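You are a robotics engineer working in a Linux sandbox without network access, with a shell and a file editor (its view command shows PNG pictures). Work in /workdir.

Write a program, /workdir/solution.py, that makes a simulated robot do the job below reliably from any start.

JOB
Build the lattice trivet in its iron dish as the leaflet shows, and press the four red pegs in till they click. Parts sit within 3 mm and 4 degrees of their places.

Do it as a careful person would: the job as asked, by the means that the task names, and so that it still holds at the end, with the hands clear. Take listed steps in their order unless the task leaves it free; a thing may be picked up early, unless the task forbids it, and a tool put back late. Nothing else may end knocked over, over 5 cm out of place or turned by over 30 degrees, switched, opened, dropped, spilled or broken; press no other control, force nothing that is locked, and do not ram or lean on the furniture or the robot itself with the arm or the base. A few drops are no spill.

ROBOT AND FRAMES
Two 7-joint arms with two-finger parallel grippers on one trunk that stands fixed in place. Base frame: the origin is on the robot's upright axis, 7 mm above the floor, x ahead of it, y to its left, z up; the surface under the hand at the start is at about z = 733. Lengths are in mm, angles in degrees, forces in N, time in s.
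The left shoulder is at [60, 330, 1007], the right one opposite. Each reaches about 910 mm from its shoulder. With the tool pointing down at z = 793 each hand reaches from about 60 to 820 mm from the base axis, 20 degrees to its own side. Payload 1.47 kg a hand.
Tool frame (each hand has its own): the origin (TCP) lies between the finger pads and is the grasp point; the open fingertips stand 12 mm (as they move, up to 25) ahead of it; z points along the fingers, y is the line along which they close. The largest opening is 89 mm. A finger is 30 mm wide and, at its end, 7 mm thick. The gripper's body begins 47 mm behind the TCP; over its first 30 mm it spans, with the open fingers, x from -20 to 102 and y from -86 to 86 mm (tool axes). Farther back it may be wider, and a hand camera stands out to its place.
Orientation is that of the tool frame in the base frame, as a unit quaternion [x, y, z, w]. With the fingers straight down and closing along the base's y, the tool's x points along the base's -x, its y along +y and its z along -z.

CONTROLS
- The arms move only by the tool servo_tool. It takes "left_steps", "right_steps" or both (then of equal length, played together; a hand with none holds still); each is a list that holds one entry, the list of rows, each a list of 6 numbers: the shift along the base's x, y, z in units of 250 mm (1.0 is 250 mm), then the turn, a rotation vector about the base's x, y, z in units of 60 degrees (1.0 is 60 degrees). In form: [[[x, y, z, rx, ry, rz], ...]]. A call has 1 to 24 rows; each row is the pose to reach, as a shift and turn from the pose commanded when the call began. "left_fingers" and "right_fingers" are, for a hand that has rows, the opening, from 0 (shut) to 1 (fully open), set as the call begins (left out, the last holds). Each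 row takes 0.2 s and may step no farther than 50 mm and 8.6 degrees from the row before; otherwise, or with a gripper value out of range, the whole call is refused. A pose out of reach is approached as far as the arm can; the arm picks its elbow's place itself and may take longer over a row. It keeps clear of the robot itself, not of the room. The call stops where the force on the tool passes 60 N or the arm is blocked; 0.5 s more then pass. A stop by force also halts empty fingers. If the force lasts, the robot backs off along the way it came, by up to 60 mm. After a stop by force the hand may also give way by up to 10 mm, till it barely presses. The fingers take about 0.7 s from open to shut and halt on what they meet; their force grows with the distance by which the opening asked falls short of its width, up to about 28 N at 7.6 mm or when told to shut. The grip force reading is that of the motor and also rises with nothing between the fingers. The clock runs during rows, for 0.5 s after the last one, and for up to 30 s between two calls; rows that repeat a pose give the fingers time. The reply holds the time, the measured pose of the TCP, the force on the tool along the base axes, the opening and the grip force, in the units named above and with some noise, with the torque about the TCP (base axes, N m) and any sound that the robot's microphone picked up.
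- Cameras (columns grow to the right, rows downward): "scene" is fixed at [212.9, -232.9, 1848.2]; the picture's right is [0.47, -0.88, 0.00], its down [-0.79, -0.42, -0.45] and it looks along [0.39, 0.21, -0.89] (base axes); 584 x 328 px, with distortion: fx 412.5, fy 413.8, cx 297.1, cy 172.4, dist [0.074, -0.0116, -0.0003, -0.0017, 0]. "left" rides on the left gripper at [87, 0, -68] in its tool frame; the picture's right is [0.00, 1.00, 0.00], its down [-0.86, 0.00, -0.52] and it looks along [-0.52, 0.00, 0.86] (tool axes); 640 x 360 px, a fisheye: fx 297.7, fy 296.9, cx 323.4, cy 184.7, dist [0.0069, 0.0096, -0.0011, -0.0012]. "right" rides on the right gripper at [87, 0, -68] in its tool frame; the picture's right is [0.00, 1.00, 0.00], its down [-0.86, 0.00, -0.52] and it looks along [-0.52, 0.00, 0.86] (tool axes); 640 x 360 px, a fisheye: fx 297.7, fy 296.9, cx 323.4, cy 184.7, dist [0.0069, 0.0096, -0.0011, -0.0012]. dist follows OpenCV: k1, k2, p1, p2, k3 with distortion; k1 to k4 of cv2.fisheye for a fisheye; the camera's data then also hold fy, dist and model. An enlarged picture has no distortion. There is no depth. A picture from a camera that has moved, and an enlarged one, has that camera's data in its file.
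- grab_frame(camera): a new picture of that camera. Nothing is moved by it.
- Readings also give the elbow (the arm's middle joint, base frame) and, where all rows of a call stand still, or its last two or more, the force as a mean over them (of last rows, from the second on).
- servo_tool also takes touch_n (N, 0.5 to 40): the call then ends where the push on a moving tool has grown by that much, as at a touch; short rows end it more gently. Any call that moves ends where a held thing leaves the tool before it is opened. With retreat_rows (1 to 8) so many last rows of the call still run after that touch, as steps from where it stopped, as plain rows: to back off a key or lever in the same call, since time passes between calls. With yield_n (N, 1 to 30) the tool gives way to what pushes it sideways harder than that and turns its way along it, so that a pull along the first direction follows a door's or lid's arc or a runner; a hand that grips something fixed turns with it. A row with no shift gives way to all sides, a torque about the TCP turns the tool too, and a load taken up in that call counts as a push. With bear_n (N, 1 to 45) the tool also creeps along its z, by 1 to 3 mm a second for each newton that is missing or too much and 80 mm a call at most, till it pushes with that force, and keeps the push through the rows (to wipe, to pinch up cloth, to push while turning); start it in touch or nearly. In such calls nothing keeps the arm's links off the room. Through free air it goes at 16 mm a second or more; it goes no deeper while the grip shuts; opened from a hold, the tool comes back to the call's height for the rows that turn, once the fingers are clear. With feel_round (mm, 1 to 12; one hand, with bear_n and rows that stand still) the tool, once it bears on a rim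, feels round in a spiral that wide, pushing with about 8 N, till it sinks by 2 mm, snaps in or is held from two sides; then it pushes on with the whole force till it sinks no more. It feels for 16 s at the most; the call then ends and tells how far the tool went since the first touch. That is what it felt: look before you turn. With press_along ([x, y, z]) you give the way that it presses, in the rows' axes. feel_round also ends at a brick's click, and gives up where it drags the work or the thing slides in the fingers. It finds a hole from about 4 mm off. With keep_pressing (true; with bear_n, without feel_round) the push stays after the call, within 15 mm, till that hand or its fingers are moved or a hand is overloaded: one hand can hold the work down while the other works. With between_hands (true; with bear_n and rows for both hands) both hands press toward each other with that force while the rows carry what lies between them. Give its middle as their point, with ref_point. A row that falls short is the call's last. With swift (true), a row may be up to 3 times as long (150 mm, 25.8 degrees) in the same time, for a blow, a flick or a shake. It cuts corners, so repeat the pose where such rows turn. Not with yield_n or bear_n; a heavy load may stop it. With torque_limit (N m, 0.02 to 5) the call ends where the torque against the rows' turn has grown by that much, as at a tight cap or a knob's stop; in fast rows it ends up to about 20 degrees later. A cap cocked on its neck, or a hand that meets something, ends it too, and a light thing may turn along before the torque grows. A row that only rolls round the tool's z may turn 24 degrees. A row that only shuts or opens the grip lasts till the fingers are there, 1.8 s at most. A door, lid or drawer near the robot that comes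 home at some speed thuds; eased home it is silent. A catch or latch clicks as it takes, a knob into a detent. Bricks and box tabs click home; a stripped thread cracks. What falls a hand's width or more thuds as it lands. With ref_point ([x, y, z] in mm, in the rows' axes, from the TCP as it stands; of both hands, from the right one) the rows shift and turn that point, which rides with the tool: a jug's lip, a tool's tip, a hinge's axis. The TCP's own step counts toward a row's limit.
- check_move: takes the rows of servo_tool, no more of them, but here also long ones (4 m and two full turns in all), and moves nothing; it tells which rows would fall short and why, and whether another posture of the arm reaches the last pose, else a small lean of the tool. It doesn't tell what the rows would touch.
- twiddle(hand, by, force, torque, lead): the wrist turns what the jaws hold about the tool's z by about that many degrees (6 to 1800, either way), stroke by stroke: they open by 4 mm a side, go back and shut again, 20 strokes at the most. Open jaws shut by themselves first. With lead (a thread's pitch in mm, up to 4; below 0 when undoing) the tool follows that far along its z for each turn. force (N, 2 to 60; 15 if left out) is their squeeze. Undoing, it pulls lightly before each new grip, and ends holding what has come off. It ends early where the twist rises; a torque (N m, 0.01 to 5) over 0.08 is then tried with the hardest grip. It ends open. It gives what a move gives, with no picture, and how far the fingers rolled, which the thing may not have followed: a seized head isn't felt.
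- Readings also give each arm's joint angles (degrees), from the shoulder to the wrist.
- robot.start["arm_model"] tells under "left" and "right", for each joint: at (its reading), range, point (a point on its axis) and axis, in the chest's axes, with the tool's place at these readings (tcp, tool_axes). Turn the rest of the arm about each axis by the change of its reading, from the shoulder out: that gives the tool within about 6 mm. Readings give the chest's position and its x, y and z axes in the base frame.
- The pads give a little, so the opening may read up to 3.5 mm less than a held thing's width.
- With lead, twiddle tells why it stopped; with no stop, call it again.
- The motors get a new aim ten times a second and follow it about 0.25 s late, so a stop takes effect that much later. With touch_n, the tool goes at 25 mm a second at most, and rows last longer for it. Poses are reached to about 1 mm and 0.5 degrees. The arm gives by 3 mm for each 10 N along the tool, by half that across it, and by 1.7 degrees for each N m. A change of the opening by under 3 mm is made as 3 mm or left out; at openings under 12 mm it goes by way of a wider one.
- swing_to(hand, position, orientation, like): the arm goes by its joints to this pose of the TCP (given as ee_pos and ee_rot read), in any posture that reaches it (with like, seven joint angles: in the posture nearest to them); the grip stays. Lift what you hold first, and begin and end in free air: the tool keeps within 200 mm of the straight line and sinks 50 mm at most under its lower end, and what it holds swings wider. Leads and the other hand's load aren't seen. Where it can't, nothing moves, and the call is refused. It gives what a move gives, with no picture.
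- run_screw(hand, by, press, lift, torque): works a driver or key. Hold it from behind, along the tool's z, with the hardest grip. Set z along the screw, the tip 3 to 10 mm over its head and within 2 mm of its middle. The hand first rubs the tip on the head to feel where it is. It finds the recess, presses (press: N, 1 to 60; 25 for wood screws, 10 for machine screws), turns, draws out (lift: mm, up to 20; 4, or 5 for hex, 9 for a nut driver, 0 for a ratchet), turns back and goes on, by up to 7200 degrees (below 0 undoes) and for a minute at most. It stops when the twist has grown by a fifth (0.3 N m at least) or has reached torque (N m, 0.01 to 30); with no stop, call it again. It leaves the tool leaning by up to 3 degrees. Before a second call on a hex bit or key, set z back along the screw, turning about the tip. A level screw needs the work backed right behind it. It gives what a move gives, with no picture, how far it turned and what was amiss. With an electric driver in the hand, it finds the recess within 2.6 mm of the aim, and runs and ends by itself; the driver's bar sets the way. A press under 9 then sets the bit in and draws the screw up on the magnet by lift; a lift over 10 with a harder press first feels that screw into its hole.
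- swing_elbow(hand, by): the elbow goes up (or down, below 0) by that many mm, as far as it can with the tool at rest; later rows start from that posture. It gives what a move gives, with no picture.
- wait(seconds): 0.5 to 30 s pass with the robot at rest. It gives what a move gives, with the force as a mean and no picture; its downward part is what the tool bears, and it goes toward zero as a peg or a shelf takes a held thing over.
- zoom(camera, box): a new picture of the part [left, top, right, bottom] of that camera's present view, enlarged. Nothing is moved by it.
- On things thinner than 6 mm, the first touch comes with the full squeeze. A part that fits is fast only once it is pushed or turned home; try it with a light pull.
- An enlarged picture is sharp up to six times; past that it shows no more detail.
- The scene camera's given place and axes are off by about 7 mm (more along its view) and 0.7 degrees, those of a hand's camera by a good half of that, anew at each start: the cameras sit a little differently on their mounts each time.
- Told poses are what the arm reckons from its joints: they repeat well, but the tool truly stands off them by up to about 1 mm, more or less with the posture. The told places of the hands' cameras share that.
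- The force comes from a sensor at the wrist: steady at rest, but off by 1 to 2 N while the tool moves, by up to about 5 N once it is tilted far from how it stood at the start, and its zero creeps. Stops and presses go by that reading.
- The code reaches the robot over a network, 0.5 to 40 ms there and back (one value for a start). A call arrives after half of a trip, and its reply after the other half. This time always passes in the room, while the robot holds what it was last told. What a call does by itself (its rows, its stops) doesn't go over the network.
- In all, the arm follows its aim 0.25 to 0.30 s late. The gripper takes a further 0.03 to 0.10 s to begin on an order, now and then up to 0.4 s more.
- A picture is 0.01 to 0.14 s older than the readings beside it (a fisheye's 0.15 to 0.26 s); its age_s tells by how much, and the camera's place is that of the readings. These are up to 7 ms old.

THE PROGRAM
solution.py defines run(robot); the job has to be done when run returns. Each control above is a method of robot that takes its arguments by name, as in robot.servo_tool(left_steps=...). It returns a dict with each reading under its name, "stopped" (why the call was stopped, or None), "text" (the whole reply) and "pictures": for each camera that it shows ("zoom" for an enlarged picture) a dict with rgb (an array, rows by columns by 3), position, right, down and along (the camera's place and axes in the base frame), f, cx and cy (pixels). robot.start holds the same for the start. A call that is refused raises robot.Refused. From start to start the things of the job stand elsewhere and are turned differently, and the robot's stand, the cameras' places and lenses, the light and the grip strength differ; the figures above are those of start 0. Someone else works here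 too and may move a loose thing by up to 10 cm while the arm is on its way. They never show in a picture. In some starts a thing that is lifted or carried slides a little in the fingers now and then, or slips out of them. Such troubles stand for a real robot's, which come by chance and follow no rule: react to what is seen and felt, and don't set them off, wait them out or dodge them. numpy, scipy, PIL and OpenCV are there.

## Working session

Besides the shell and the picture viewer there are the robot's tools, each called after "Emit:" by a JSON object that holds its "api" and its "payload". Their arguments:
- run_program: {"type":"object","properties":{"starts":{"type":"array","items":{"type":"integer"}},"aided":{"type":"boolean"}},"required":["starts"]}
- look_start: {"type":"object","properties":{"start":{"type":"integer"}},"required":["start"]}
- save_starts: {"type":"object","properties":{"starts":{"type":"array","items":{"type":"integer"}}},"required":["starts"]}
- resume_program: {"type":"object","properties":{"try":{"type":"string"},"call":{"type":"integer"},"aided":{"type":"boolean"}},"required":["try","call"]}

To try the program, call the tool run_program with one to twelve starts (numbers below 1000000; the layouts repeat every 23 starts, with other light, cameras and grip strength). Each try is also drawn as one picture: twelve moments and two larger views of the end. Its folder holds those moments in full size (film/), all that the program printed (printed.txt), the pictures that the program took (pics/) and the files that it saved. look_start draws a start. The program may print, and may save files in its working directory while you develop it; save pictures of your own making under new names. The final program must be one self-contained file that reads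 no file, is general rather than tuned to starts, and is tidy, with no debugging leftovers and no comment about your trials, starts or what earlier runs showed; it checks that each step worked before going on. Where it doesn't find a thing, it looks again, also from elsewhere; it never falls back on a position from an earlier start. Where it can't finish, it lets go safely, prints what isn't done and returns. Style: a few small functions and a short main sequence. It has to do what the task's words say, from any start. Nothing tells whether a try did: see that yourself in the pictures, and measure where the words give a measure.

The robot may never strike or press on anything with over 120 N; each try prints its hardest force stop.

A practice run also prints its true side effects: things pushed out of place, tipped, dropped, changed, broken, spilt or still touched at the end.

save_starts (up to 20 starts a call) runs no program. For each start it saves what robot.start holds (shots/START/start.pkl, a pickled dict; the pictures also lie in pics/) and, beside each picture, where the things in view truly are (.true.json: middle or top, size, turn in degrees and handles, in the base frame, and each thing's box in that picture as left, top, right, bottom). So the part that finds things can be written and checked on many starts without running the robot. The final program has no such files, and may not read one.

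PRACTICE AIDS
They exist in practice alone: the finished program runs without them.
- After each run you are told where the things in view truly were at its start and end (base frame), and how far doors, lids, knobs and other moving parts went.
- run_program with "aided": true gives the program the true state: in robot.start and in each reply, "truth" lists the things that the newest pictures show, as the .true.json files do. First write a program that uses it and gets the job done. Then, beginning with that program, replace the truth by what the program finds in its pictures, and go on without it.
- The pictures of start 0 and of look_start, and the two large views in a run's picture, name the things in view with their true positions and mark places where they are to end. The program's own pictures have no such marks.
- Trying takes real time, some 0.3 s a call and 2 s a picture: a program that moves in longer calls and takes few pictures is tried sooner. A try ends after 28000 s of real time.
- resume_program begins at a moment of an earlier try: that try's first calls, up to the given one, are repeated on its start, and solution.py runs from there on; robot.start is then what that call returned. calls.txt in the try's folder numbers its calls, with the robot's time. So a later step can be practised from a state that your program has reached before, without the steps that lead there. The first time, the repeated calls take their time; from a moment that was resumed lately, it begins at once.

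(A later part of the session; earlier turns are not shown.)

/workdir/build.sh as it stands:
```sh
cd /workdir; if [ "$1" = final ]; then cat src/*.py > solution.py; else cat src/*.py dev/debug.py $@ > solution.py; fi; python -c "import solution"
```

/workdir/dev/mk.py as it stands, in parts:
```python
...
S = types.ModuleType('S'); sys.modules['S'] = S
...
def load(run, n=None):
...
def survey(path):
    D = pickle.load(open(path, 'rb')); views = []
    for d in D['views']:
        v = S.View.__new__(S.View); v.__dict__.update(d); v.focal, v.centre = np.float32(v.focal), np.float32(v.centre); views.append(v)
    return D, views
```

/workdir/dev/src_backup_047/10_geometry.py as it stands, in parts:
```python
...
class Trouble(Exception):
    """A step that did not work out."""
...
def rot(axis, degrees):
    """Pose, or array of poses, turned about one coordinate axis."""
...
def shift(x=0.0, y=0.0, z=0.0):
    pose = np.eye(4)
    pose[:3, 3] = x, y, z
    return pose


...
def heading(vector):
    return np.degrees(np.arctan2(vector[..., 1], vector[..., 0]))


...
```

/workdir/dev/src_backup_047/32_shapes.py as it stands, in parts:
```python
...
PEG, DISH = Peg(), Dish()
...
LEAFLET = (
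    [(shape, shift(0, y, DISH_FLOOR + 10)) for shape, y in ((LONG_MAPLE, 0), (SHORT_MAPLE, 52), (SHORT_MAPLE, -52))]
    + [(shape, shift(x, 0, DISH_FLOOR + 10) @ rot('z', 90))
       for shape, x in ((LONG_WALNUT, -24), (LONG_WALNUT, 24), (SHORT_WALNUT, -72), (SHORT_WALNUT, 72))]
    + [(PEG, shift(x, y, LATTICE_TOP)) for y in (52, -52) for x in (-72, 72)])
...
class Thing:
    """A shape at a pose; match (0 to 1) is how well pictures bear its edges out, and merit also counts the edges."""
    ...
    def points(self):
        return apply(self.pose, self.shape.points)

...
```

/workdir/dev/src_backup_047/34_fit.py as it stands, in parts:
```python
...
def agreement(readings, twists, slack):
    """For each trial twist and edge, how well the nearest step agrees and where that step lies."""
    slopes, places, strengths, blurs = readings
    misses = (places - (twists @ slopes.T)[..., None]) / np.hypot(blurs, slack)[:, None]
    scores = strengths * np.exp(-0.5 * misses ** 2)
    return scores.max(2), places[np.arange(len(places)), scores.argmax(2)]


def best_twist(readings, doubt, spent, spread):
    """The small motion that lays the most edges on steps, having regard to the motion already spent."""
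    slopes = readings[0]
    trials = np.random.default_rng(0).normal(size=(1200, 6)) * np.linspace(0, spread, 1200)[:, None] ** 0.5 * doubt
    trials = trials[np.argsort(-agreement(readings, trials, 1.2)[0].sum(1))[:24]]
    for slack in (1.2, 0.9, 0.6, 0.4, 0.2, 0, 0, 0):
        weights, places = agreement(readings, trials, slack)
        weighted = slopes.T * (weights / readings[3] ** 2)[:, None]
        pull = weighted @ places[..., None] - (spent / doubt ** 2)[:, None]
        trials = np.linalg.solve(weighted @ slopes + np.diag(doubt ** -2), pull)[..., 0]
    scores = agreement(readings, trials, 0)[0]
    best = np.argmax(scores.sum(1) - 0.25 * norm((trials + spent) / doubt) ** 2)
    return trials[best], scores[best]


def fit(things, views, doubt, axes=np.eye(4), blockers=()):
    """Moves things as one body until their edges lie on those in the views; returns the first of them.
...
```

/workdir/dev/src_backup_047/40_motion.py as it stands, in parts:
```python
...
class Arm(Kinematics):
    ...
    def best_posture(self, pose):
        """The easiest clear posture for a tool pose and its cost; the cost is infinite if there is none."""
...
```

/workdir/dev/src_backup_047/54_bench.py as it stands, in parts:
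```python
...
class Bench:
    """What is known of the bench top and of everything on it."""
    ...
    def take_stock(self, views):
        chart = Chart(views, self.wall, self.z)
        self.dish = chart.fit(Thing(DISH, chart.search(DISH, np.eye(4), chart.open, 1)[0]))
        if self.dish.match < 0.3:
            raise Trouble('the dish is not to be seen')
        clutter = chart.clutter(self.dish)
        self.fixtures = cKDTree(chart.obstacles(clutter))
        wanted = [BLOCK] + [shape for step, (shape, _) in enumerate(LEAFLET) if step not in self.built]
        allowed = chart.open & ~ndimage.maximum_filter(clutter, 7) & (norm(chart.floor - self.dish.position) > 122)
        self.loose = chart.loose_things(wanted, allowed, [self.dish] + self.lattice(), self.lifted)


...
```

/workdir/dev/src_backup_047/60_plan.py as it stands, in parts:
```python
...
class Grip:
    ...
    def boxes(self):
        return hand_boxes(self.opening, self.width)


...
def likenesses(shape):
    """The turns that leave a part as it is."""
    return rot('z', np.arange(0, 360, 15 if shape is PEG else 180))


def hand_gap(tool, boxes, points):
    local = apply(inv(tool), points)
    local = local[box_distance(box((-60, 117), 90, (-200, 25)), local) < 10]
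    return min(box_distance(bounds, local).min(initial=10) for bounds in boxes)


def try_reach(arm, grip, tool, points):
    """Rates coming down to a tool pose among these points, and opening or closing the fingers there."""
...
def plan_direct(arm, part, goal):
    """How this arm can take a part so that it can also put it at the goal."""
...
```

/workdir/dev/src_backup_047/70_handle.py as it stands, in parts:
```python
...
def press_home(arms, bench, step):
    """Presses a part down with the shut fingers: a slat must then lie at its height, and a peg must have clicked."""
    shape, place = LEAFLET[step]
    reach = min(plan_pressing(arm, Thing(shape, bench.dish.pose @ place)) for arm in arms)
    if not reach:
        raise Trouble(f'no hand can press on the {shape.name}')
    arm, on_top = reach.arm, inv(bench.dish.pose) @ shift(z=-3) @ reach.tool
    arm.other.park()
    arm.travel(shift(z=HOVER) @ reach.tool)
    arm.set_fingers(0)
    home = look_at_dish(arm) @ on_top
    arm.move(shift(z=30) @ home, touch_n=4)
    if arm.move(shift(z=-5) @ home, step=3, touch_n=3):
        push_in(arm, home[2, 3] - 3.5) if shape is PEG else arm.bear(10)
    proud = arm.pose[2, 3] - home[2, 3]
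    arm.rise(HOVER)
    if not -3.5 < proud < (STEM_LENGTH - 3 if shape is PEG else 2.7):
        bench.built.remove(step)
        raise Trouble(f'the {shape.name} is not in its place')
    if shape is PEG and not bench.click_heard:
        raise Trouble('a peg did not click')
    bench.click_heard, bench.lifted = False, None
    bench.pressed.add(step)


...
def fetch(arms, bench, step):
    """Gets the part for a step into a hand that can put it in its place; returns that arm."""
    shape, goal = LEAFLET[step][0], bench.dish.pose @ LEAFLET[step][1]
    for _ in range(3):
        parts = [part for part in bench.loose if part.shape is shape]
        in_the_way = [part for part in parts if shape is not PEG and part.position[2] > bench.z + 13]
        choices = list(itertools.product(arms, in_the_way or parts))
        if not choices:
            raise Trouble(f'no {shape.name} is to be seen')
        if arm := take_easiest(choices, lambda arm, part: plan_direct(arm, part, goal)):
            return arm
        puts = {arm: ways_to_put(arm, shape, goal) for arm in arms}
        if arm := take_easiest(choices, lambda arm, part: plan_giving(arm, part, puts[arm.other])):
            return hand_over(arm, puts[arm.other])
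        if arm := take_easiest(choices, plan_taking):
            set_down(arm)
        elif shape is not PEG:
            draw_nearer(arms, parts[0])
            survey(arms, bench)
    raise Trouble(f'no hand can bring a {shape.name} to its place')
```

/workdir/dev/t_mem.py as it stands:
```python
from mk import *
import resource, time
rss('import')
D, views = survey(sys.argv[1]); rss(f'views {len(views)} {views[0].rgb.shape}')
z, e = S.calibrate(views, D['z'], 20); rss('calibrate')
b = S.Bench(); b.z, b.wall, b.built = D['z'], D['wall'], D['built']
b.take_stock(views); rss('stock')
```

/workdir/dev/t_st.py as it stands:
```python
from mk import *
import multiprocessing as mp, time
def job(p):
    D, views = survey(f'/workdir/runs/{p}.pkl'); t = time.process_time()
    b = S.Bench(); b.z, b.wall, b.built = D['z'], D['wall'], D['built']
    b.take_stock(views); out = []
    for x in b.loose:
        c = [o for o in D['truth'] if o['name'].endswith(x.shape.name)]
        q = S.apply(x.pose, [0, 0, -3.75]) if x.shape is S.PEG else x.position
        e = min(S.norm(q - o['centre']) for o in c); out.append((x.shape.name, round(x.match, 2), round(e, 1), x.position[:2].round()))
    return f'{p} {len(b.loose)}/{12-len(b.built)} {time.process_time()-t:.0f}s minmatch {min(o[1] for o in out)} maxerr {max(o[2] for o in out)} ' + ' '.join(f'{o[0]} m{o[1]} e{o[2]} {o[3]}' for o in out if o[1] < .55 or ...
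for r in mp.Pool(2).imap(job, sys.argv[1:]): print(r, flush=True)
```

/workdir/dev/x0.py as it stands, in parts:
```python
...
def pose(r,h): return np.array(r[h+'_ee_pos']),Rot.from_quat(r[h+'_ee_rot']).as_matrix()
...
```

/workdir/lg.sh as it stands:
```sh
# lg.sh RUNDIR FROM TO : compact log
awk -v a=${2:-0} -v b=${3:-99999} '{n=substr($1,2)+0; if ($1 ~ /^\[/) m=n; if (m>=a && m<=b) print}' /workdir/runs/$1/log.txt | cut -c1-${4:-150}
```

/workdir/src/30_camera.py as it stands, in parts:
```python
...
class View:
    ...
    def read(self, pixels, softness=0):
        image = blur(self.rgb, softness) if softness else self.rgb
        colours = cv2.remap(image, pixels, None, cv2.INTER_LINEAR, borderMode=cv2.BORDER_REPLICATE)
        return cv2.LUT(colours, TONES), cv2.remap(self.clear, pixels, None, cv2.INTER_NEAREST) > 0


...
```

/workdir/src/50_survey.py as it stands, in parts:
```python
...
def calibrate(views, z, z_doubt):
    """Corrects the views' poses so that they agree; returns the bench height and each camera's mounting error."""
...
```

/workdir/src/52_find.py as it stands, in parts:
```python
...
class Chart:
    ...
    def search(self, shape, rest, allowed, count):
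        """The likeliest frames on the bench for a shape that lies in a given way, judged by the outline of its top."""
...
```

```bash
cd /workdir; bash lg.sh 047_start115 296 345 170; grep -n "plan \|take \|TROUBLE" runs/047_start115/log.txt | awk -F'[][ ]' '$2>=380 && $2<=480' | cut -c1-170
```

```text
[297 t529]     swing l  [ 554.8   82.  1045.9] F [0.7 0.2 0.9] w 0.0 [ 24  -3   3 117   0  42   0] 
[300 t532]     swing l  [ 722.    92.2 1045.5] F [0.9 0.3 0.5] w 0.0 [ 15  29   3  74  11  55 -28] 
[303 t534]     swing l  [ 710.2  231.6 1045.3] F [0.7 0.3 0.6] w 0.0 [10 17 -2 92  1 46  0] 
[306 t537]     swing l  [ 558.6  195.8 1046.1] F [ 0.6 -0.2  0.7] w 0.0 [ 24  -4  -2 114 -25  58  68] 
[309 t542]     swing l  [ 559.9  420.8 1045.9] F [ 0.8 -0.1  0.7] w 0.0 [-13  -6  -5 116  24  58 -68] 
[312 t545]     swing l  [ 710.3  385.  1045.6] F [0.8 0.5 0.8] w 0.0 [-2 16 -3 93  0 46  0] 
[314 t546] stock z 732.77 wall -490.0 5.5 built [0, 1, 2, 3, 4, 5] 14s
[314 t546]       dish [664. -23. 733.] 96 [-0.  0.  1.] m=0.53 [0.5 0.1 0.5 0. ]
[314 t546]       red peg [759. 404. 744.] 1 [-0. -0. -1.] m=0.84 [ 0.3 -0.4  0.8  9.8]
[314 t546]       red peg [781. 336. 744.] 0 [ 0.  0. -1.] m=0.81 [ 0.4 -0.5  0.7 29.9]
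[314 t546]       red peg [574. 302. 744.] 1 [-0. -0. -1.] m=0.78 [  0.3  -0.7   0.7 -57.3]
[314 t546]       red peg [403. -16. 744.] 1 [-0. -0. -1.] m=0.77 [-0.1  0.1  0.6 51.6]
[314 t546]       short walnut slat [ 793. -356.  743.] 121 [ 0. -0.  1.] m=0.56 [-0.2 -0.8 -0.3  0.4]
[314 t546]       peg block [701. 269. 750.] 95 [0. 1. 0.] m=0.55 [ 0.6  0.4 -0.6  0.3]
[314 t546]   plan plan_direct left inf 1.4s 
[314 t546]   plan plan_direct right 4.3 0.5s (array([ 778., -331.,  766.]), array([ 0.09, -0.15, -0.98]), array([-29.,   0.,  23.]), 16.0)
[314 t546] >> take []
[315 t578]     swing l  [380.8 495.1 962.7] F [ 0.5 -0.4  0.7] w 0.0 [-26 -21  -1 138   0  62 -27] 
[316 t580]     servo r {'right_fingers': 40} [ 380.2 -340.9  962.8] F [-0.1 -1.1 -0.1] w 40.0  
[317 t582]     swing r  [ 777.7 -331.7  815.6] F [-0.2 -1.4 -0.4] w 40.0 [ 5 58 -6 56 -5 62 63] 
[319 t583]   fit 39 look_at_part short walnut slat 1 m=0.77 [-0.6  0.4 -0.1 -0.  -0.  -0.1] err [-0.8 -0.4 -0.3  0.3]
[320 t585]     servo r {'right_fingers': 27} [ 778.2 -331.6  816.3] F [ 0.4 -1.3 -0.3] w 26.8  
[321 t586]     servo r {'touch_n': 4} [ 777.5 -331.   795.8] F [ 0.3 -1.3  0.1] w 26.8  
[322 t588]     servo r {'touch_n': 4} [ 776.6 -330.9  765.9] F [ 0.3 -0.7  0. ] w 26.8  
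[323 t589]     servo r {'right_fingers': 0} [ 776.7 -330.8  766.1] F [ 0.2 -1.3 -0.2] w 16.1  
[324 t591]     servo r  [ 777.1 -331.1  816.5] F [-0.1 -1.4 -0.5] w 16.1  
[324 t591] >> put_in_place [6]
[324 t591] TROUBLE the place of the short walnut slat is out of reach
Setback: the place of the short walnut slat is out of reach.
[324 t591] >> free_hands []
[327 t595]     servo r  [ 777.3 -331.   866.2] F [ 0.4 -1.2 -0.7] w 16.1  
[327 t595] >> set_down []
[328 t599]     swing r  [419.9 161.4 819. ] F [-0.2 -1.  -0.4] w 16.1 [ 52  31   0 102  10  39 -45] 
[329 t603]     servo r {'touch_n': 3} [420.5 161.1 766.4] F [ 0.1 -0.8  0.3] w 16.1  the force on the tool change
[330 t605]     servo r {'right_fingers': 27} [420.6 161.1 766.4] F [ 0.  -1.1  0.1] w 27.3  
[331 t606]     servo r  [420.2 160.5 816.4] F [ 0.1 -1.3 -0.1] w 27.3  
[332 t608]     swing r  [ 380.2 -341.3  962.4] F [ 0.1 -0.9  0. ] w 27.3 [ -3 -29   1 145   1  64  -2] 
[332 t608] >> survey []
[333 t610]     servo r {'right_fingers': 0} [ 380.3 -341.3  962.5] F [ 0.1 -0.8  0.2] w 0.0  
[334 t611]     swing r  [ 380.7 -337.9 1044.7] F [ 0.2 -0.8 -0.5] w 0.0 [ -1 -53   0 154   0  54   0] 
[337 t615]     swing r  [ 362.5 -318.3 1044.8] F [-0.4 -1.2  0.1] w 0.0 [-32 -40  11 141  32  82 -99] 
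[340 t620]     swing r  [ 406.6 -161.6 1044.5] F [ 0.4 -1.2 -0.2] w 0.0 [ 28 -16  11 123 -22  78 105] 
[343 t626]     swing r  [ 442.1 -117.5 1044.2] F [-0.3 -1.   0.2] w 0.0 [ 27 -10  -9 118  24  72 -95] 
349:[395 t688]   plan plan_direct left 3.1 0.2s (array([421., 164., 764.]), array([-0., -0., -1.]), array([26.,  0., 21.]), 16.0)
350:[395 t688]   plan plan_direct right 3.0 0.2s (array([421., 164., 764.]), array([-0., -0., -1.]), array([-26.,   0.,  21.]), 16.0)
351:[395 t688] >> take []
380:[422 t757]   plan plan_direct left inf 1.3s 
381:[422 t757]   plan plan_direct left inf 1.4s 
382:[422 t757]   plan plan_direct left inf 1.4s 
383:[422 t757]   plan plan_direct left inf 1.3s 
384:[422 t757]   plan plan_direct right inf 1.8s 
385:[422 t757]   plan plan_direct right inf 1.9s 
386:[422 t757]   plan plan_direct right inf 1.9s 
387:[422 t757]   plan plan_direct right inf 1.9s 
388:[422 t757]   plan plan_giving left 0.2 0.1s (array([759., 404., 774.]), array([-0.,  0., -1.]), array([  0.,   0., -29.]), 6.0)
389:[422 t757]   plan plan_giving left 0.3 0.1s (array([779., 336., 776.]), array([ 0.17, -0.  , -0.98]), array([ -3.,   0., -32.]), 6.0)
390:[422 t757]   plan plan_giving left 0.0 0.1s (array([574., 302., 773.]), array([-0.,  0., -1.]), array([  0.,   0., -29.]), 6.0)
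391:[422 t757]   plan plan_giving left 0.0 0.1s (array([403., -16., 773.]), array([-0.,  0., -1.]), array([  0.,   0., -29.]), 6.0)
392:[422 t757]   plan plan_giving right inf 0.1s 
393:[422 t757]   plan plan_giving right inf 0.1s 
394:[422 t757]   plan plan_giving right 2.5 0.1s (array([573., 298., 778.]), array([ 0.13,  0.48, -0.87]), array([  5.,   0., -34.]), 6.0)
395:[422 t757]   plan plan_giving right 0.0 0.1s (array([403., -16., 773.]), array([-0.,  0., -1.]), array([  0.,   0., -29.]), 6.0)
396:[422 t757] >> take []
408:[434 t790]   plan plan_meeting left 5.9 4.5s (array([420.,  54., 893.]), array([ 0.01, -1.  , -0.  ]), array([ 0., -0., 26.]), 18.0)
451:[475 t859]   plan plan_direct left inf 1.7s 
452:[475 t859]   plan plan_direct left inf 1.6s 
453:[475 t859]   plan plan_direct left inf 1.6s 
454:[475 t859]   plan plan_direct right inf 1.6s 
455:[475 t859]   plan plan_direct right inf 1.6s 
456:[475 t859]   plan plan_direct right inf 1.6s 
457:[475 t859]   plan plan_giving left 0.2 0.1s (array([759., 404., 774.]), array([-0.,  0., -1.]), array([  0.,   0., -29.]), 6.0)
458:[475 t859]   plan plan_giving left 0.3 0.1s (array([779., 336., 776.]), array([ 0.17, -0.  , -0.98]), array([ -3.,   0., -32.]), 6.0)
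459:[475 t859]   plan plan_giving left 0.0 0.1s (array([574., 302., 773.]), array([-0.,  0., -1.]), array([  0.,   0., -29.]), 6.0)
460:[475 t859]   plan plan_giving right inf 0.1s 
461:[475 t859]   plan plan_giving right inf 0.2s 
462:[475 t859]   plan plan_giving right 2.5 0.1s (array([573., 298., 778.]), array([ 0.13,  0.48, -0.87]), array([  5.,   0., -34.]), 6.0)
463:[475 t859] >> take []
```

```bash
cd /workdir/dev; cat > t_mem2.py <<'E'
from mk import *
import tracemalloc, time
D, views = survey(sys.argv[1])
def wrap(owner, name):
    f = getattr(owner, name)
    def g(*a, **k):
        c0 = tracemalloc.get_traced_memory()[0]; tracemalloc.reset_peak(); t = time.process_time()
        r = f(*a, **k)
        p = tracemalloc.get_traced_memory()[1]
        R.setdefault(name, [0, 0, 0, 0]); R[name][0] = max(R[name][0], (p - c0) >> 20); R[name][1] = max(R[name][1], p >> 20); R[name][2] += time.process_time() - t; R[name][3] += 1
        return r
    setattr(owner, name, g)
R = {}
for o, n in ((S, 'match_grain'), (S, 'least_squares'), (S, 'from_above'), (S.Chart, 'edge_field'), (S, 'best_twist'), (S, 'edge_readings'), (S, 'visible_edges'), (S.Chart, 'obstacles')): wrap(o, n)
tracemalloc.start()
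z, e = S.calibrate(views, D['z'], 20)
b = S.Bench(); b.z, b.wall, b.built = D['z'], D['wall'], D['built']
b.take_stock(views); print(R)
E
python t_mem2.py ../runs/047_start95/survey2.pkl
```

```text
{'match_grain': [90, 90, 7.742152881000004, 2], 'least_squares': [90, 90, 37.139173234999994, 8], 'from_above': [16, 29, 1.3766619780000156, 5], 'edge_field': [33, 40, 12.304910577000008, 19], 'visible_edges': [0, 7, 4.970930012000352, 2484], 'edge_readings': [1, 8, 6.863394885000474, 2484], 'best_twist': [135, 142, 25.336702877000178, 642], 'obstacles': [7, 14, 0.00941619299999985, 1]}
```

```bash
cd /workdir; grep -E "dish \[|stock" runs/047_start115/log.txt runs/047_start138/log.txt | cut -c1-150; grep -h -A1 "stock" runs/04[67]_*/log.txt | grep -B1 "dish \[" | grep -v "^--" | paste - - | awk '{print $9, $(NF-9), $0}' | cut -c1-170 | awk '!s[$1]++' ; bash lg.sh 047_start115 236 250 170; ls runs/047_start115/*.pkl runs/047_start115/state*
```

```text
runs/047_start115/log.txt:[70 t90] stock z 736.24 wall -490.0 5.5 built [] 41s
runs/047_start115/log.txt:[74 t131] stock z 732.74 wall -490.0 5.5 built [] 39s
runs/047_start115/log.txt:[74 t131]       dish [667. -25. 733.] 95 [-0.  0.  1.] m=0.61 [0.4 0.1 0.3 0.4]
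runs/047_start115/log.txt:[314 t546] stock z 732.77 wall -490.0 5.5 built [0, 1, 2, 3, 4, 5] 14s
runs/047_start115/log.txt:[314 t546]       dish [664. -23. 733.] 96 [-0.  0.  1.] m=0.53 [0.5 0.1 0.5 0. ]
runs/047_start115/log.txt:[395 t688] stock z 732.81 wall -490.0 5.5 built [0, 1, 2, 3, 4, 5] 15s
runs/047_start115/log.txt:[395 t688]       dish [664. -23. 733.] 96 [-0.  0.  1.] m=0.54 [0.5 0.3 0.5 0. ]
runs/047_start138/log.txt:[70 t93] stock z 730.04 wall -476.0 3.5 built [] 43s
runs/047_start138/log.txt:[73 t133] stock z 732.76 wall -476.0 3.5 built [] 40s
runs/047_start138/log.txt:[73 t133]       dish [667. -25. 733.] 95 [-0. -0.  1.] m=0.65 [-0.2 -0.   0.5  0.3]
runs/047_start138/log.txt:[171 t296] stock z 732.73 wall -476.0 3.5 built [0] 29s
runs/047_start138/log.txt:[171 t296]       dish [667. -25. 733.] 95 [-0.  0.  1.] m=0.64 [-0.1 -0.1  0.5  0.3]
runs/047_start138/log.txt:[375 t644] stock z 732.7 wall -476.0 3.5 built [0, 1, 2, 3, 4, 5] 14s
runs/047_start138/log.txt:[375 t644]       dish [667. -25. 733.] 95 [-0.  0.  1.] m=0.59 [-0.1 -0.   0.6  0.3]
runs/047_start138/log.txt:[456 t788] stock z 732.67 wall -476.0 3.5 built [0, 1, 2, 3, 4, 5] 15s
runs/047_start138/log.txt:[456 t788]       dish [667. -25. 733.] 95 [0. 0. 1.] m=0.60 [ 0.1 -0.3  0.6  0.2]
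built 734.] [70 t512] stock z 733.49 wall -475.0 3.0 built [0, 1, 2, 3, 4, 5] 16s	[70 t512]       dish [667. -25. 734.] 95 [-0.  0.  1.] m=0.61 [0.1 0.1 1.3 0.4]
[236 t430]     servo r  [697.5 -93.9 819.7] F [-0.3 -0.9 -0.6] w 27.3  
[236 t430] >> press_home [5]
[237 t431]     swing r  [671.4 -96.2 837. ] F [ 0.3 -1.3  0. ] w 27.3 [22 44 -1 75  1 61 15] 
[238 t433]     servo r {'right_fingers': 0} [671.5 -96.2 837.1] F [-0.2 -1.2  0. ] w 0.0  
[240 t434]   fit 37 look_at_dish dish 7 m=0.51 [ 0.5  0.  -0.3  0.6  0.1  0.3] err [ 0.5 -1.5 -0.   0.1]
[240 t434]   fit 38 look_at_dish long maple slat 6 m=0.59 [-0.2  0.  -0.   0.   0.   0.1] err [-0.5 -0.8 -0.5  0.2]
[241 t435]     servo r {'touch_n': 4} [672.3 -96.3 813.2] F [-0.4 -1.1 -0.1] w 0.0  
[242 t438]     servo r {'touch_n': 3} [672.3 -96.5 783.7] F [ 0.2 -1.2  0.1] w 0.0  the force on the tool change
[243 t441]     servo r {'bear_n': 10, 'press_along': [0, 0, -1]} [672.3 -96.4 783.6] F [-1.5 -1.8  9.8] w 0.0  
[244 t442]     servo r  [670.5 -97.2 825.1] F [-0.3 -1.1 -0.4] w 0.0  
[244 t442] >> fetch [6]
[244 t442]   plan plan_direct left inf 1.4s 
[244 t442]   plan plan_direct right inf 1.1s 
[244 t442]   plan plan_giving left inf 0.1s 
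[244 t442]   plan plan_giving right inf 0.1s 
[244 t442]   plan plan_taking left inf 0.3s 
[244 t442]   plan plan_taking right inf 0.3s 
[245 t451]     servo r {'right_fingers': 0} [670.6 -97.1 825.2] F [-0.3 -1.2 -0.1] w 0.0  
[246 t452]     swing r  [ 753.6 -256.2  835. ] F [-0.5 -0.7 -0.1] w 0.0 [ 8 43 -4 82 12 42 -6] 
[247 t454]     swing r  [ 837.6 -336.8  832.5] F [-0.1 -1.9  0.1] w 0.0 [  4  53  -7  71  22  28 -17] 
[248 t455]     swing r  [ 920.6 -339.5  817.2] F [-0.1 -1.5  1. ] w 0.0 [  7  75 -16  44  28  18 -13] 
[249 t460]     servo r {'touch_n': 3} [ 920.8 -341.3  765.8] F [-0.1 -1.6 -0.2] w 0.0  
[250 t465]     servo r {'touch_n': 8} [ 802.6 -339.2  766.5] F [ 0.  -1.6  0.1] w 0.0  
runs/047_start115/state101.txt
runs/047_start115/state129.txt
runs/047_start115/state157.txt
runs/047_start115/state191.txt
runs/047_start115/state217.txt
runs/047_start115/state244.txt
runs/047_start115/state395.txt
runs/047_start115/state422.txt
runs/047_start115/state475.txt
runs/047_start115/state529.txt
runs/047_start115/state580.txt
runs/047_start115/state74.txt
runs/047_start115/survey2.pkl
runs/047_start115/survey3.pkl
runs/047_start115/survey4.pkl
```

```bash
cd /workdir/dev; cat > t_x.py <<'E'
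from mk import *
np.set_printoptions(precision=2, suppress=True)
b, arms = load('047_start115', 244); old = b.dish.pose
D, views = survey('../runs/047_start115/survey3.pkl'); b.take_stock(views)
part = [t for t in b.loose if t.shape is S.SHORT_WALNUT][0]
for d in (old, b.dish.pose):
    print(d[:3, 3], S.heading(d[:3, 0]))
    goal = d @ S.LEAFLET[6][1]
    r = S.plan_direct(arms[1], part, goal); print(r.cost)
    if r: g = r.grip
    pts = b.points(without=part)
    for turn in S.likenesses(part.shape):
        tool = S.shift(z=3) @ goal @ turn @ g.pose
        j, c = arms[1].best_posture(S.shift(z=50) @ tool)
        print(tool[:3, 3], S.try_reach(arms[1], g, tool, pts).cost, c, arms[1].best_posture(tool)[1], S.hand_gap(tool, g.boxes(), pts), j)
E
python t_x.py
```

```text
[664.47 -24.4  732.74] 96.10830309515417
4.301722524232813
[685.23  50.23 776.13] inf inf inf 0.5187834169441885 None
[628.39  44.15 776.13] 4.2286008155841905 0.006592122821019977 0.007307288492394684 1.1510920724290372 [35.27 43.46 -0.92 80.25 -5.59 47.63 32.  ]
[664.49 -22.9  732.99] 96.01661473249408
5.019574529140483
[635.74  46.56 778.51] inf inf inf 2.472042748194486 None
[678.22  51.04 778.46] 4.785043591396811 0.0802726642412063 0.09774926206621684 2.4753831836255706 [ 39.56  44.22  -7.81  86.8  -21.66  24.35  47.  ]
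```

```bash
cd /workdir; python - <<'E'
def sub(f, a, b):
    s = open(f).read(); assert s.count(a) == 1, (f, a, s.count(a)); open(f, 'w').write(s.replace(a, b))
sub('src/34_fit.py', "    trials = trials[np.argsort(-agreement(readings, trials, 1.2)[0].sum(1))[:24]]\n",
"""    totals = np.concatenate([agreement(readings, batch, 1.2)[0].sum(1) for batch in np.split(trials, 20)])
    trials = trials[np.argsort(-totals)[:24]]
""")
sub('src/70_handle.py', """    shape, goal = LEAFLET[step][0], bench.dish.pose @ LEAFLET[step][1]
    for _ in range(3):
        parts = [part""", """    shape, place = LEAFLET[step]
    for _ in range(3):
        goal, parts = bench.dish.pose @ place, [part""")
sub('src/54_bench.py', """        self.dish = chart.fit(Thing(DISH, chart.search(DISH, np.eye(4), chart.open, 1)[0]))
        if self.dish.match < 0.3:
            raise Trouble('the dish is not to be seen')
""", """        frame = chart.search(DISH, np.eye(4), chart.open, 1)[0]
        if self.dish and frame[:3, 0] @ self.dish.pose[:3, 0] < 0:
            frame = frame @ rot('z', 180)
        self.dish = chart.fit(Thing(DISH, frame))
        if self.dish.match < 0.3:
            raise Trouble('the dish is not to be seen')
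""")
E
cd dev; python t_mem.py ../runs/047_start95/survey2.pkl; L=$(cd ../runs; ls 047_*/survey*.pkl | sed 's/.pkl//'); echo $L | wc -w; (OMP_NUM_THREADS=1 timeout 560 python t_st.py $L)
```

```text
import 97 MB peak; now 97 0.5s
views 20 (640, 640, 3) 126 MB peak; now 127 0.5s
calibrate 249 MB peak; now 212 17.6s
stock 249 MB peak; now 214 52.2s
18
047_start100/survey2 12/12 33s minmatch 0.6 maxerr 1.0 
047_start101/survey2 12/12 34s minmatch 0.6 maxerr 1.1 
047_start101/survey3 6/6 14s minmatch 0.48 maxerr 3.4 short walnut slat m0.48 e3.4 [ 499. -160.]
047_start101/survey4 2/2 6s minmatch 0.79 maxerr 1.0 
047_start102/survey2 12/12 35s minmatch 0.62 maxerr 1.7 
047_start115/survey2 12/12 35s minmatch 0.48 maxerr 1.2 short walnut slat m0.53 e0.6 [ 641. -288.] short walnut slat m0.48 e0.9 [ 890. -341.]
047_start115/survey3 6/6 13s minmatch 0.56 maxerr 1.0 
047_start115/survey4 6/6 13s minmatch 0.53 maxerr 1.1 peg block m0.53 e0.9 [701. 269.]
047_start119/survey2 12/12 34s minmatch 0.7 maxerr 1.4 
047_start119/survey3 11/11 27s minmatch 0.71 maxerr 1.4 
047_start138/survey2 12/12 35s minmatch 0.66 maxerr 1.4 
047_start138/survey3 11/11 28s minmatch 0.65 maxerr 1.4 
047_start138/survey4 6/6 14s minmatch 0.73 maxerr 1.5 
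047_start138/survey5 6/6 14s minmatch 0.63 maxerr 1.2 
047_start95/survey2 12/12 34s minmatch 0.64 maxerr 1.4 
047_start95/survey3 2/2 8s minmatch 0.79 maxerr 1.4 
047_start98/survey2 12/12 34s minmatch 0.56 maxerr 1.6 
047_start99/survey2 12/12 34s minmatch 0.62 maxerr 1.2 
```

```bash
cd /workdir; grep -E "^\[74 .*(walnut|block)" runs/047_start115/log.txt | cut -c1-130; grep -A8 "stock" runs/047_start101/log.txt | grep -E "short walnut" | cut -c1-130; bash build.sh; python - <<'E'
import re, collections
s = ''.join(open(f).read() for f in sorted(__import__('glob').glob('/workdir/src/*.py')))
names = re.findall(r'(?:def|class) (\w+)', s) + re.findall(r'\b([A-Z][A-Z_]+)\b', s) + re.findall(r'self\.(\w+)', s)
print([n for n in set(names) if len(re.findall(r'\b' + n + r'\b', s)) < 2], [l for l in s.splitlines() if len(l) > 120])
E
python -m pyflakes --version 2>/dev/null
```

```text
[74 t131]       long walnut slat [ 450. -263.  743.] 129 [0. 0. 1.] m=0.70 [ 0.5 -0.2 -0.3 -0.5]
[74 t131]       long walnut slat [ 714. -325.  743.] 98 [ 0. -0.  1.] m=0.64 [ 0.3 -0.5 -0.3  0.3]
[74 t131]       peg block [700. 269. 750.] 95 [ 0.  1. -0.] m=0.57 [ 0.4  0.4 -0.7  0.3]
[74 t131]       short walnut slat [ 641. -288.  742.] 112 [-0. -0.  1.] m=0.54 [ 0.2  0.1 -0.6 -0.5]
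[74 t131]       short walnut slat [ 890. -341.  743.] 117 [ 0. -0.  1.] m=0.49 [ 0.4 -0.6 -0.3  0. ]
[70 t129]       short walnut slat [ 565. -317.  752.] 94 [-0.  0.  1.] m=0.78 [-0.8 -0.3  0.5  0.2]
[70 t129]       short walnut slat [ 390. -270.  751.] 85 [-0. -0.  1.] m=0.71 [-0.6  0.3  0.1  0.1]
[305 t500]       short walnut slat [ 499. -160.  755.] 57 [ 0.1 -0.   1. ] m=0.69 [ 0.1  0.2 -0.3 -0.6]
['__lt__', 'INTER_LINEAR', 'INTER_NEAREST', 'BORDER_REPLICATE', '__bool__', 'LUT', 'TM_CCOEFF_NORMED', 'TCP'] []
```

Emit:
{"api": "run_program", "payload": {"starts": [93,94,97,103,75,76,77,161], "aided": true}}

```text
start 93: the program ran to its end; ended at 836 s after 472 calls; force stops 0; side effects: none; picture: runs/048_start93/film.png
truly, at the start (base frame, mm): short maple slat middle [595.0, 42.0, 757.0], turned 85.0 degrees; long maple slat middle [693.0, 10.0, 757.0], turned -100.0 degrees; short maple slat middle [492.0, -19.0, 757.0], turned -103.0 degrees; short walnut slat middle [532.0, -583.0, 757.0], turned -78.0 degrees; long walnut slat middle [386.0, -443.0, 757.0], turned -38.0 degrees; long walnut slat middle [750.0, -592.0, 757.0], turned 23.0 degrees; short walnut slat middle [627.0, -591.0, 757.0], turned -101.0 degrees; red peg middle [873.0, -10.0, 762.0], turned 164.0 degrees; red peg middle [638.0, 87.0, 762.0], turned 140.0 degrees; red peg middle [866.0, 16.0, 762.0], turned -144.0 degrees; red peg middle [468.0, -194.0, 762.0], turned 149.0 degrees; trivet dish middle [670.0, -285.0, 756.0], turned -101.0 degrees; thumb nut middle [692.0, 414.0, 754.0], turned -101.0 degrees; thumb nut middle [703.0, 468.0, 754.0], turned -101.0 degrees; thumb nut middle [681.0, 359.0, 754.0], turned -101.0 degrees; thumb nut middle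 [670.0, 304.0, 754.0], turned -101.0 degrees
truly, at the end (base frame, mm): short maple slat middle [721.0, -295.0, 764.0], turned 78.0 degrees; long maple slat middle [670.0, -285.0, 764.0], turned -102.0 degrees; short maple slat middle [619.0, -275.0, 764.0], turned -102.0 degrees; short walnut slat middle [656.0, -356.0, 764.0], turned -11.0 degrees; long walnut slat middle [665.0, -309.0, 764.0], turned -12.0 degrees; long walnut slat middle [675.0, -262.0, 764.0], turned -12.0 degrees; short walnut slat middle [685.0, -215.0, 764.0], turned -11.0 degrees; red peg middle [735.0, -224.0, 771.0], turned -98.0 degrees; red peg middle [633.0, -204.0, 771.0], turned -60.0 degrees; red peg middle [707.0, -365.0, 771.0], turned 44.0 degrees; red peg middle [605.0, -345.0, 771.0], turned 81.0 degrees; thumb nut middle [692.0, 414.0, 754.0], turned -101.0 degrees; thumb nut middle [703.0, 468.0, 754.0], turned -101.0 degrees; thumb nut middle [681.0, 359.0, 754.0], turned -101.0 degrees; thumb nut middle [670.0, 304.0, 754.0], turned -101.0 degrees; trivet dish middle [670.0, -285.0, 756.0], turned -101.0 degrees
Done: the lattice is built and all four pegs have clicked.
[471 t836] END judge 1.4 mm 1.0 deg pegs z [0.8 0.8 0.8 0.8]

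start 94: the program ran to its end; ended at 932 s after 548 calls; force stops 0; side effects: none; picture: runs/048_start94/film.png
truly, at the start (base frame, mm): short maple slat middle [434.0, -243.0, 753.0], turned -80.0 degrees; long maple slat middle [433.0, 134.0, 753.0], turned 84.0 degrees; short maple slat middle [655.0, 104.0, 753.0], turned -101.0 degrees; short walnut slat middle [505.0, -487.0, 753.0], turned -118.0 degrees; long walnut slat middle [422.0, -374.0, 753.0], turned 176.0 degrees; long walnut slat middle [714.0, -521.0, 753.0], turned -75.0 degrees; short walnut slat middle [601.0, -466.0, 753.0], turned -99.0 degrees; red peg middle [600.0, 203.0, 758.0], turned 91.0 degrees; red peg middle [802.0, 201.0, 758.0], turned 86.0 degrees; red peg middle [792.0, 22.0, 758.0], turned 94.0 degrees; red peg middle [611.0, -4.0, 758.0], turned 74.0 degrees; trivet dish middle [651.0, -217.0, 752.0], turned -96.0 degrees; peg block middle [743.0, 64.0, 754.0], turned -96.0 degrees; setting wheel middle [597.0, 312.0, 748.0], turned -96.0 degrees; mill crank middle [664.0, 322.0, 760.0], turned -96.0 degrees; thumb nut middle [601.0, 369.0, 750.0], turned -96.0 degrees
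truly, at the end (base frame, mm): short maple slat middle [599.0, -211.0, 760.0], turned -96.0 degrees; long maple slat middle [651.0, -216.0, 760.0], turned 84.0 degrees; short maple slat middle [702.0, -223.0, 760.0], turned -96.0 degrees; short walnut slat middle [643.0, -288.0, 760.0], turned 174.0 degrees; long walnut slat middle [648.0, -240.0, 760.0], turned 174.0 degrees; long walnut slat middle [653.0, -193.0, 760.0], turned 174.0 degrees; short walnut slat middle [659.0, -145.0, 760.0], turned -6.0 degrees; red peg middle [607.0, -140.0, 768.0], turned 7.0 degrees; red peg middle [694.0, -295.0, 768.0], turned -165.0 degrees; red peg middle [710.0, -152.0, 767.0], turned 139.0 degrees; red peg middle [591.0, -283.0, 768.0], turned -6.0 degrees; thumb nut middle [614.0, 480.0, 750.0], turned -96.0 degrees; thumb nut middle [607.0, 425.0, 750.0], turned -96.0 degrees; thumb nut middle [620.0, 536.0, 750.0], turned -96.0 degrees; thumb nut middle [601.0, 369.0, 750.0], turned -96.0 degrees; burr spindle middle [677.0, 432.0, 809.0], turned -96.0 degrees
Done: the lattice is built and all four pegs have clicked.

start 97: the program ran to its end; ended at 961 s after 545 calls; force stops 0; side effects: none; picture: runs/048_start97/film.png
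truly, at the start (base frame, mm): short maple slat middle [359.0, 205.0, 758.0], turned 120.0 degrees; long maple slat middle [637.0, 210.0, 758.0], turned -89.0 degrees; short maple slat middle [568.0, 184.0, 758.0], turned 79.0 degrees; short walnut slat middle [690.0, -424.0, 758.0], turned -113.0 degrees; long walnut slat middle [441.0, -421.0, 758.0], turned 34.0 degrees; long walnut slat middle [645.0, -293.0, 758.0], turned 12.0 degrees; short walnut slat middle [422.0, -195.0, 758.0], turned 71.0 degrees; red peg middle [659.0, 115.0, 763.0], turned 137.0 degrees; red peg middle [455.0, 19.0, 763.0], turned -166.0 degrees; red peg middle [859.0, 173.0, 763.0], turned -152.0 degrees; red peg middle [878.0, 142.0, 763.0], turned 58.0 degrees; peg block middle [707.0, 211.0, 766.0], turned -89.0 degrees; setting wheel middle [530.0, 438.0, 753.0], turned -89.0 degrees; trivet dish middle [651.0, -80.0, 757.0], turned -89.0 degrees; mill crank middle [596.0, 457.0, 765.0], turned -89.0 degrees; thumb nut middle [527.0, 495.0, 755.0], turned -89.0 degrees
truly, at the end (base frame, mm): short maple slat middle [600.0, -80.0, 765.0], turned 91.0 degrees; long maple slat middle [652.0, -79.0, 765.0], turned -89.0 degrees; short maple slat middle [704.0, -78.0, 765.0], turned 91.0 degrees; short walnut slat middle [651.0, -7.0, 765.0], turned -179.0 degrees; long walnut slat middle [651.0, -55.0, 765.0], turned 1.0 degrees; long walnut slat middle [652.0, -103.0, 765.0], turned 1.0 degrees; short walnut slat middle [653.0, -151.0, 765.0], turned 1.0 degrees; red peg middle [702.0, -7.0, 772.0], turned 6.0 degrees; red peg middle [601.0, -152.0, 773.0], turned 32.0 degrees; red peg middle [705.0, -151.0, 773.0], turned 34.0 degrees; red peg middle [598.0, -8.0, 773.0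], turned -132.0 degrees; thumb nut middle [527.0, 495.0, 755.0], turned -89.0 degrees; thumb nut middle [526.0, 551.0, 755.0], turned -89.0 degrees; setting wheel middle [530.0, 438.0, 753.0], turned -89.0 degrees; thumb nut middle [525.0, 607.0, 755.0], turned -89.0 degrees; burr spindle middle [594.0, 568.0, 814.0], turned -89.0 degrees
Done: the lattice is built and all four pegs have clicked.

start 103: the program ran to its end; ended at 858 s after 480 calls; force stops 0; side effects: none; picture: runs/048_start103/film.png
truly, at the start (base frame, mm): short maple slat middle [393.0, 95.0, 754.0], turned 43.0 degrees; long maple slat middle [644.0, 172.0, 754.0], turned -93.0 degrees; short maple slat middle [539.0, 167.0, 754.0], turned -97.0 degrees; short walnut slat middle [583.0, -379.0, 754.0], turned -82.0 degrees; long walnut slat middle [706.0, -425.0, 754.0], turned 50.0 degrees; long walnut slat middle [426.0, -287.0, 754.0], turned 97.0 degrees; short walnut slat middle [507.0, -462.0, 754.0], turned 100.0 degrees; red peg middle [867.0, 195.0, 759.0], turned 22.0 degrees; red peg middle [608.0, 98.0, 759.0], turned -44.0 degrees; red peg middle [672.0, 119.0, 753.0], turned 74.0 degrees; red peg middle [820.0, 294.0, 759.0], turned 16.0 degrees; trivet dish middle [639.0, -118.0, 753.0], turned -93.0 degrees; leaflet middle [889.0, -102.0, 877.0], turned -93.0 degrees; setting wheel middle [554.0, 407.0, 749.0], turned -93.0 degrees; peg block middle [714.0, 168.0, 755.0], turned -93.0 degrees; mill crank middle [620.0, 421.0, 761.0], turned -93.0 degrees
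truly, at the end (base frame, mm): short maple slat middle [587.0, -115.0, 761.0], turned 87.0 degrees; long maple slat middle [639.0, -117.0, 761.0], turned -93.0 degrees; short maple slat middle [691.0, -120.0, 761.0], turned -93.0 degrees; short walnut slat middle [635.0, -189.0, 761.0], turned -3.0 degrees; long walnut slat middle [637.0, -141.0, 761.0], turned -3.0 degrees; long walnut slat middle [640.0, -94.0, 761.0], turned 177.0 degrees; short walnut slat middle [643.0, -46.0, 761.0], turned 177.0 degrees; red peg middle [687.0, -193.0, 768.0], turned -120.0 degrees; red peg middle [583.0, -187.0, 768.0], turned -97.0 degrees; red peg middle [694.0, -49.0, 768.0], turned 109.0 degrees; red peg middle [591.0, -43.0, 768.0], turned -16.0 degrees; thumb nut middle [555.0, 464.0, 751.0], turned -93.0 degrees; thumb nut middle [558.0, 520.0, 751.0], turned -93.0 degrees; setting wheel middle [554.0, 407.0, 749.0], turned -93.0 degrees; thumb nut middle [561.0, 576.0, 751.0], turned -93.0 degrees; burr spindle middle [626.0, 531.0, 810.0], turned -93.0 degrees
Done: the lattice is built and all four pegs have clicked.

start 75: the program ran to its end; ended at 943 s after 535 calls; force stops 0; side effects: none; picture: runs/048_start75/film.png
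truly, at the start (base frame, mm): short maple slat middle [552.0, 174.0, 741.0], turned -92.0 degrees; long maple slat middle [660.0, 203.0, 741.0], turned -93.0 degrees; short maple slat middle [487.0, 263.0, 741.0], turned 67.0 degrees; short walnut slat middle [356.0, -283.0, 741.0], turned 74.0 degrees; long walnut slat middle [543.0, -406.0, 741.0], turned -92.0 degrees; long walnut slat middle [775.0, -434.0, 741.0], turned -94.0 degrees; short walnut slat middle [633.0, -389.0, 741.0], turned 69.0 degrees; red peg middle [773.0, 47.0, 746.0], turned -109.0 degrees; red peg middle [878.0, 93.0, 746.0], turned -88.0 degrees; red peg middle [699.0, 320.0, 746.0], turned 115.0 degrees; red peg middle [587.0, 215.0, 746.0], turned 140.0 degrees; trivet dish middle [659.0, -120.0, 740.0], turned -92.0 degrees; setting wheel middle [560.0, 403.0, 736.0], turned -92.0 degrees; peg block middle [727.0, 169.0, 749.0], turned -92.0 degrees; mill crank middle [627.0, 419.0, 748.0], turned -92.0 degrees; thumb nut middle [560.0, 460.0, 738.0], turned -92.0 degrees
truly, at the end (base frame, mm): short maple slat middle [606.0, -118.0, 748.0], turned -92.0 degrees; long maple slat middle [658.0, -119.0, 748.0], turned -92.0 degrees; short maple slat middle [710.0, -121.0, 748.0], turned 88.0 degrees; short walnut slat middle [661.0, -47.0, 748.0], turned 178.0 degrees; long walnut slat middle [657.0, -143.0, 748.0], turned 178.0 degrees; long walnut slat middle [659.0, -95.0, 748.0], turned 178.0 degrees; short walnut slat middle [655.0, -191.0, 748.0], turned -2.0 degrees; red peg middle [707.0, -194.0, 756.0], turned 46.0 degrees; red peg middle [713.0, -50.0, 755.0], turned 10.0 degrees; red peg middle [609.0, -46.0, 756.0], turned -169.0 degrees; red peg middle [603.0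, -190.0, 756.0], turned -53.0 degrees; thumb nut middle [562.0, 516.0, 738.0], turned -92.0 degrees; thumb nut middle [560.0, 460.0, 738.0], turned -92.0 degrees; thumb nut middle [563.0, 572.0, 738.0], turned -92.0 degrees; setting wheel middle [560.0, 403.0, 736.0], turned -92.0 degrees; burr spindle middle [630.0, 529.0, 797.0], turned -92.0 degrees
Done: the lattice is built and all four pegs have clicked.

start 76: the program ran to its end; ended at 1249 s after 704 calls; force stops 0; side effects: none; picture: runs/048_start76/film.png
truly, at the start (base frame, mm): short maple slat middle [461.0, 195.0, 747.0], turned -105.0 degrees; long maple slat middle [624.0, 177.0, 747.0], turned -92.0 degrees; short maple slat middle [545.0, 322.0, 747.0], turned 173.0 degrees; short walnut slat middle [434.0, -390.0, 747.0], turned 77.0 degrees; long walnut slat middle [531.0, -420.0, 747.0], turned -72.0 degrees; long walnut slat middle [715.0, -447.0, 747.0], turned 119.0 degrees; short walnut slat middle [399.0, -211.0, 747.0], turned 29.0 degrees; red peg middle [738.0, 178.0, 751.0], turned -163.0 degrees; red peg middle [530.0, 63.0, 751.0], turned -121.0 degrees; red peg middle [374.0, 1.0, 751.0], turned -11.0 degrees; red peg middle [518.0, 166.0, 751.0], turned -153.0 degrees; trivet dish middle [625.0, -113.0, 745.0], turned -92.0 degrees; setting wheel middle [528.0, 410.0, 742.0], turned -92.0 degrees; peg block middle [694.0, 175.0, 748.0], turned -92.0 degrees; mill crank middle [594.0, 425.0, 753.0], turned -92.0 degrees; thumb nut middle [528.0, 467.0, 743.0], turned -92.0 degrees
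truly, at the end (base frame, mm): short maple slat middle [677.0, -115.0, 754.0], turned -92.0 degrees; long maple slat middle [625.0, -114.0, 754.0], turned -92.0 degrees; short maple slat middle [573.0, -112.0, 754.0], turned 88.0 degrees; short walnut slat middle [627.0, -42.0, 754.0], turned -2.0 degrees; long walnut slat middle [624.0, -138.0, 754.0], turned 178.0 degrees; long walnut slat middle [625.0, -90.0, 754.0], turned -2.0 degrees; short walnut slat middle [622.0, -186.0, 754.0], turned -2.0 degrees; red peg middle [674.0, -187.0, 761.0], turned -94.0 degrees; red peg middle [679.0, -43.0, 761.0], turned -44.0 degrees; red peg middle [575.0, -40.0, 761.0], turned -68.0 degrees; red peg middle [570.0, -184.0, 761.0], turned 143.0 degrees; thumb nut middle [528.0, 467.0, 743.0], turned -92.0 degrees; thumb nut middle [529.0, 523.0, 743.0], turned -92.0 degrees; thumb nut middle [531.0, 579.0, 743.0], turned -92.0 degrees; setting wheel middle [528.0, 410.0, 742.0], turned -92.0 degrees; burr spindle middle [598.0, 536.0, 802.0], turned -92.0 degrees
Done: the lattice is built and all four pegs have clicked.

start 77: the program ran to its end; ended at 1096 s after 614 calls; force stops 0; side effects: none; picture: runs/048_start77/film.png
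truly, at the start (base frame, mm): short maple slat middle [452.0, 255.0, 742.0], turned -49.0 degrees; long maple slat middle [636.0, 267.0, 742.0], turned -91.0 degrees; short maple slat middle [584.0, 247.0, 742.0], turned -80.0 degrees; short walnut slat middle [649.0, -374.0, 742.0], turned -85.0 degrees; long walnut slat middle [571.0, -309.0, 742.0], turned -94.0 degrees; long walnut slat middle [812.0, -321.0, 742.0], turned 33.0 degrees; short walnut slat middle [451.0, -263.0, 742.0], turned -54.0 degrees; red peg middle [740.0, 190.0, 747.0], turned -106.0 degrees; red peg middle [758.0, 388.0, 747.0], turned 82.0 degrees; red peg middle [507.0, -99.0, 747.0], turned 40.0 degrees; red peg middle [808.0, 364.0, 747.0], turned -93.0 degrees; trivet dish middle [659.0, -18.0, 741.0], turned -85.0 degrees; setting wheel middle [504.0, 490.0, 737.0], turned -85.0 degrees; peg block middle [695.0, 275.0, 743.0], turned -85.0 degrees; mill crank middle [568.0, 513.0, 748.0], turned -85.0 degrees; thumb nut middle [497.0, 547.0, 738.0], turned -85.0 degrees
truly, at the end (base frame, mm): short maple slat middle [607.0, -23.0, 749.0], turned -85.0 degrees; long maple slat middle [659.0, -18.0, 749.0], turned 95.0 degrees; short maple slat middle [710.0, -13.0, 749.0], turned -85.0 degrees; short walnut slat middle [653.0, 53.0, 749.0], turned 5.0 degrees; long walnut slat middle [661.0, -42.0, 749.0], turned -175.0 degrees; long walnut slat middle [656.0, 6.0, 749.0], turned 5.0 degrees; short walnut slat middle [665.0, -90.0, 749.0], turned 5.0 degrees; red peg middle [704.0, 58.0, 756.0], turned 21.0 degrees; red peg middle [613.0, -95.0, 756.0], turned -165.0 degrees; red peg middle [600.0, 48.0, 756.0], turned -78.0 degrees; red peg middle [717.0, -86.0, 756.0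], turned 25.0 degrees; setting wheel middle [504.0, 490.0, 737.0], turned -85.0 degrees; thumb nut middle [497.0, 547.0, 738.0], turned -85.0 degrees; thumb nut middle [492.0, 603.0, 738.0], turned -85.0 degrees; mill crank middle [568.0, 513.0, 748.0], turned -85.0 degrees; burr spindle middle [559.0, 623.0, 797.0], turned -85.0 degrees
Done: the lattice is built and all four pegs have clicked.

start 161: the program ran to its end; ended at 1009 s after 553 calls; force stops 0; side effects: none; picture: runs/048_start161/film.png
truly, at the start (base frame, mm): short maple slat middle [532.0, 251.0, 743.0], turned -74.0 degrees; long maple slat middle [633.0, 277.0, 743.0], turned -85.0 degrees; short maple slat middle [431.0, 119.0, 743.0], turned -106.0 degrees; short walnut slat middle [641.0, -288.0, 743.0], turned -68.0 degrees; long walnut slat middle [450.0, -263.0, 743.0], turned -50.0 degrees; long walnut slat middle [714.0, -324.0, 743.0], turned -82.0 degrees; short walnut slat middle [890.0, -340.0, 743.0], turned 117.0 degrees; red peg middle [573.0, 302.0, 747.0], turned -122.0 degrees; red peg middle [759.0, 404.0, 747.0], turned 171.0 degrees; red peg middle [781.0, 337.0, 747.0], turned -30.0 degrees; red peg middle [403.0, -15.0, 747.0], turned 129.0 degrees; peg block middle [700.0, 269.0, 751.0], turned -85.0 degrees; setting wheel middle [507.0, 483.0, 738.0], turned -85.0 degrees; mill crank middle [571.0, 506.0, 749.0], turned -85.0 degrees; trivet dish middle [667.0, -25.0, 741.0], turned -85.0 degrees; bean hopper middle [684.0, 499.0, 764.0], turned -85.0 degrees
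truly, at the end (base frame, mm): short maple slat middle [719.0, -21.0, 750.0], turned -85.0 degrees; long maple slat middle [668.0, -25.0, 750.0], turned -85.0 degrees; short maple slat middle [616.0, -30.0, 750.0], turned -85.0 degrees; short walnut slat middle [674.0, -97.0, 750.0], turned 5.0 degrees; long walnut slat middle [670.0, -49.0, 750.0], turned 5.0 degrees; long walnut slat middle [665.0, -2.0, 750.0], turned -175.0 degrees; short walnut slat middle [661.0, 47.0, 750.0], turned -175.0 degrees; red peg middle [622.0, -101.0, 757.0], turned 52.0 degrees; red peg middle [726.0, -92.0, 757.0], turned -60.0 degrees; red peg middle [712.0, 52.0, 757.0], turned -54.0 degrees; red peg middle [609.0, 42.0, 757.0], turned -41.0 degrees; thumb nut middle [499.0, 539.0, 739.0], turned -85.0 degrees; setting wheel middle [507.0, 483.0, 738.0], turned -85.0 degrees; thumb nut middle [494.0, 595.0, 739.0], turned -85.0 degrees; burr spindle middle [561.0, 616.0, 798.0], turned -85.0 degrees; mill crank middle [571.0, 506.0, 749.0], turned -85.0 degrees
Done: the lattice is built and all four pegs have clicked.
```

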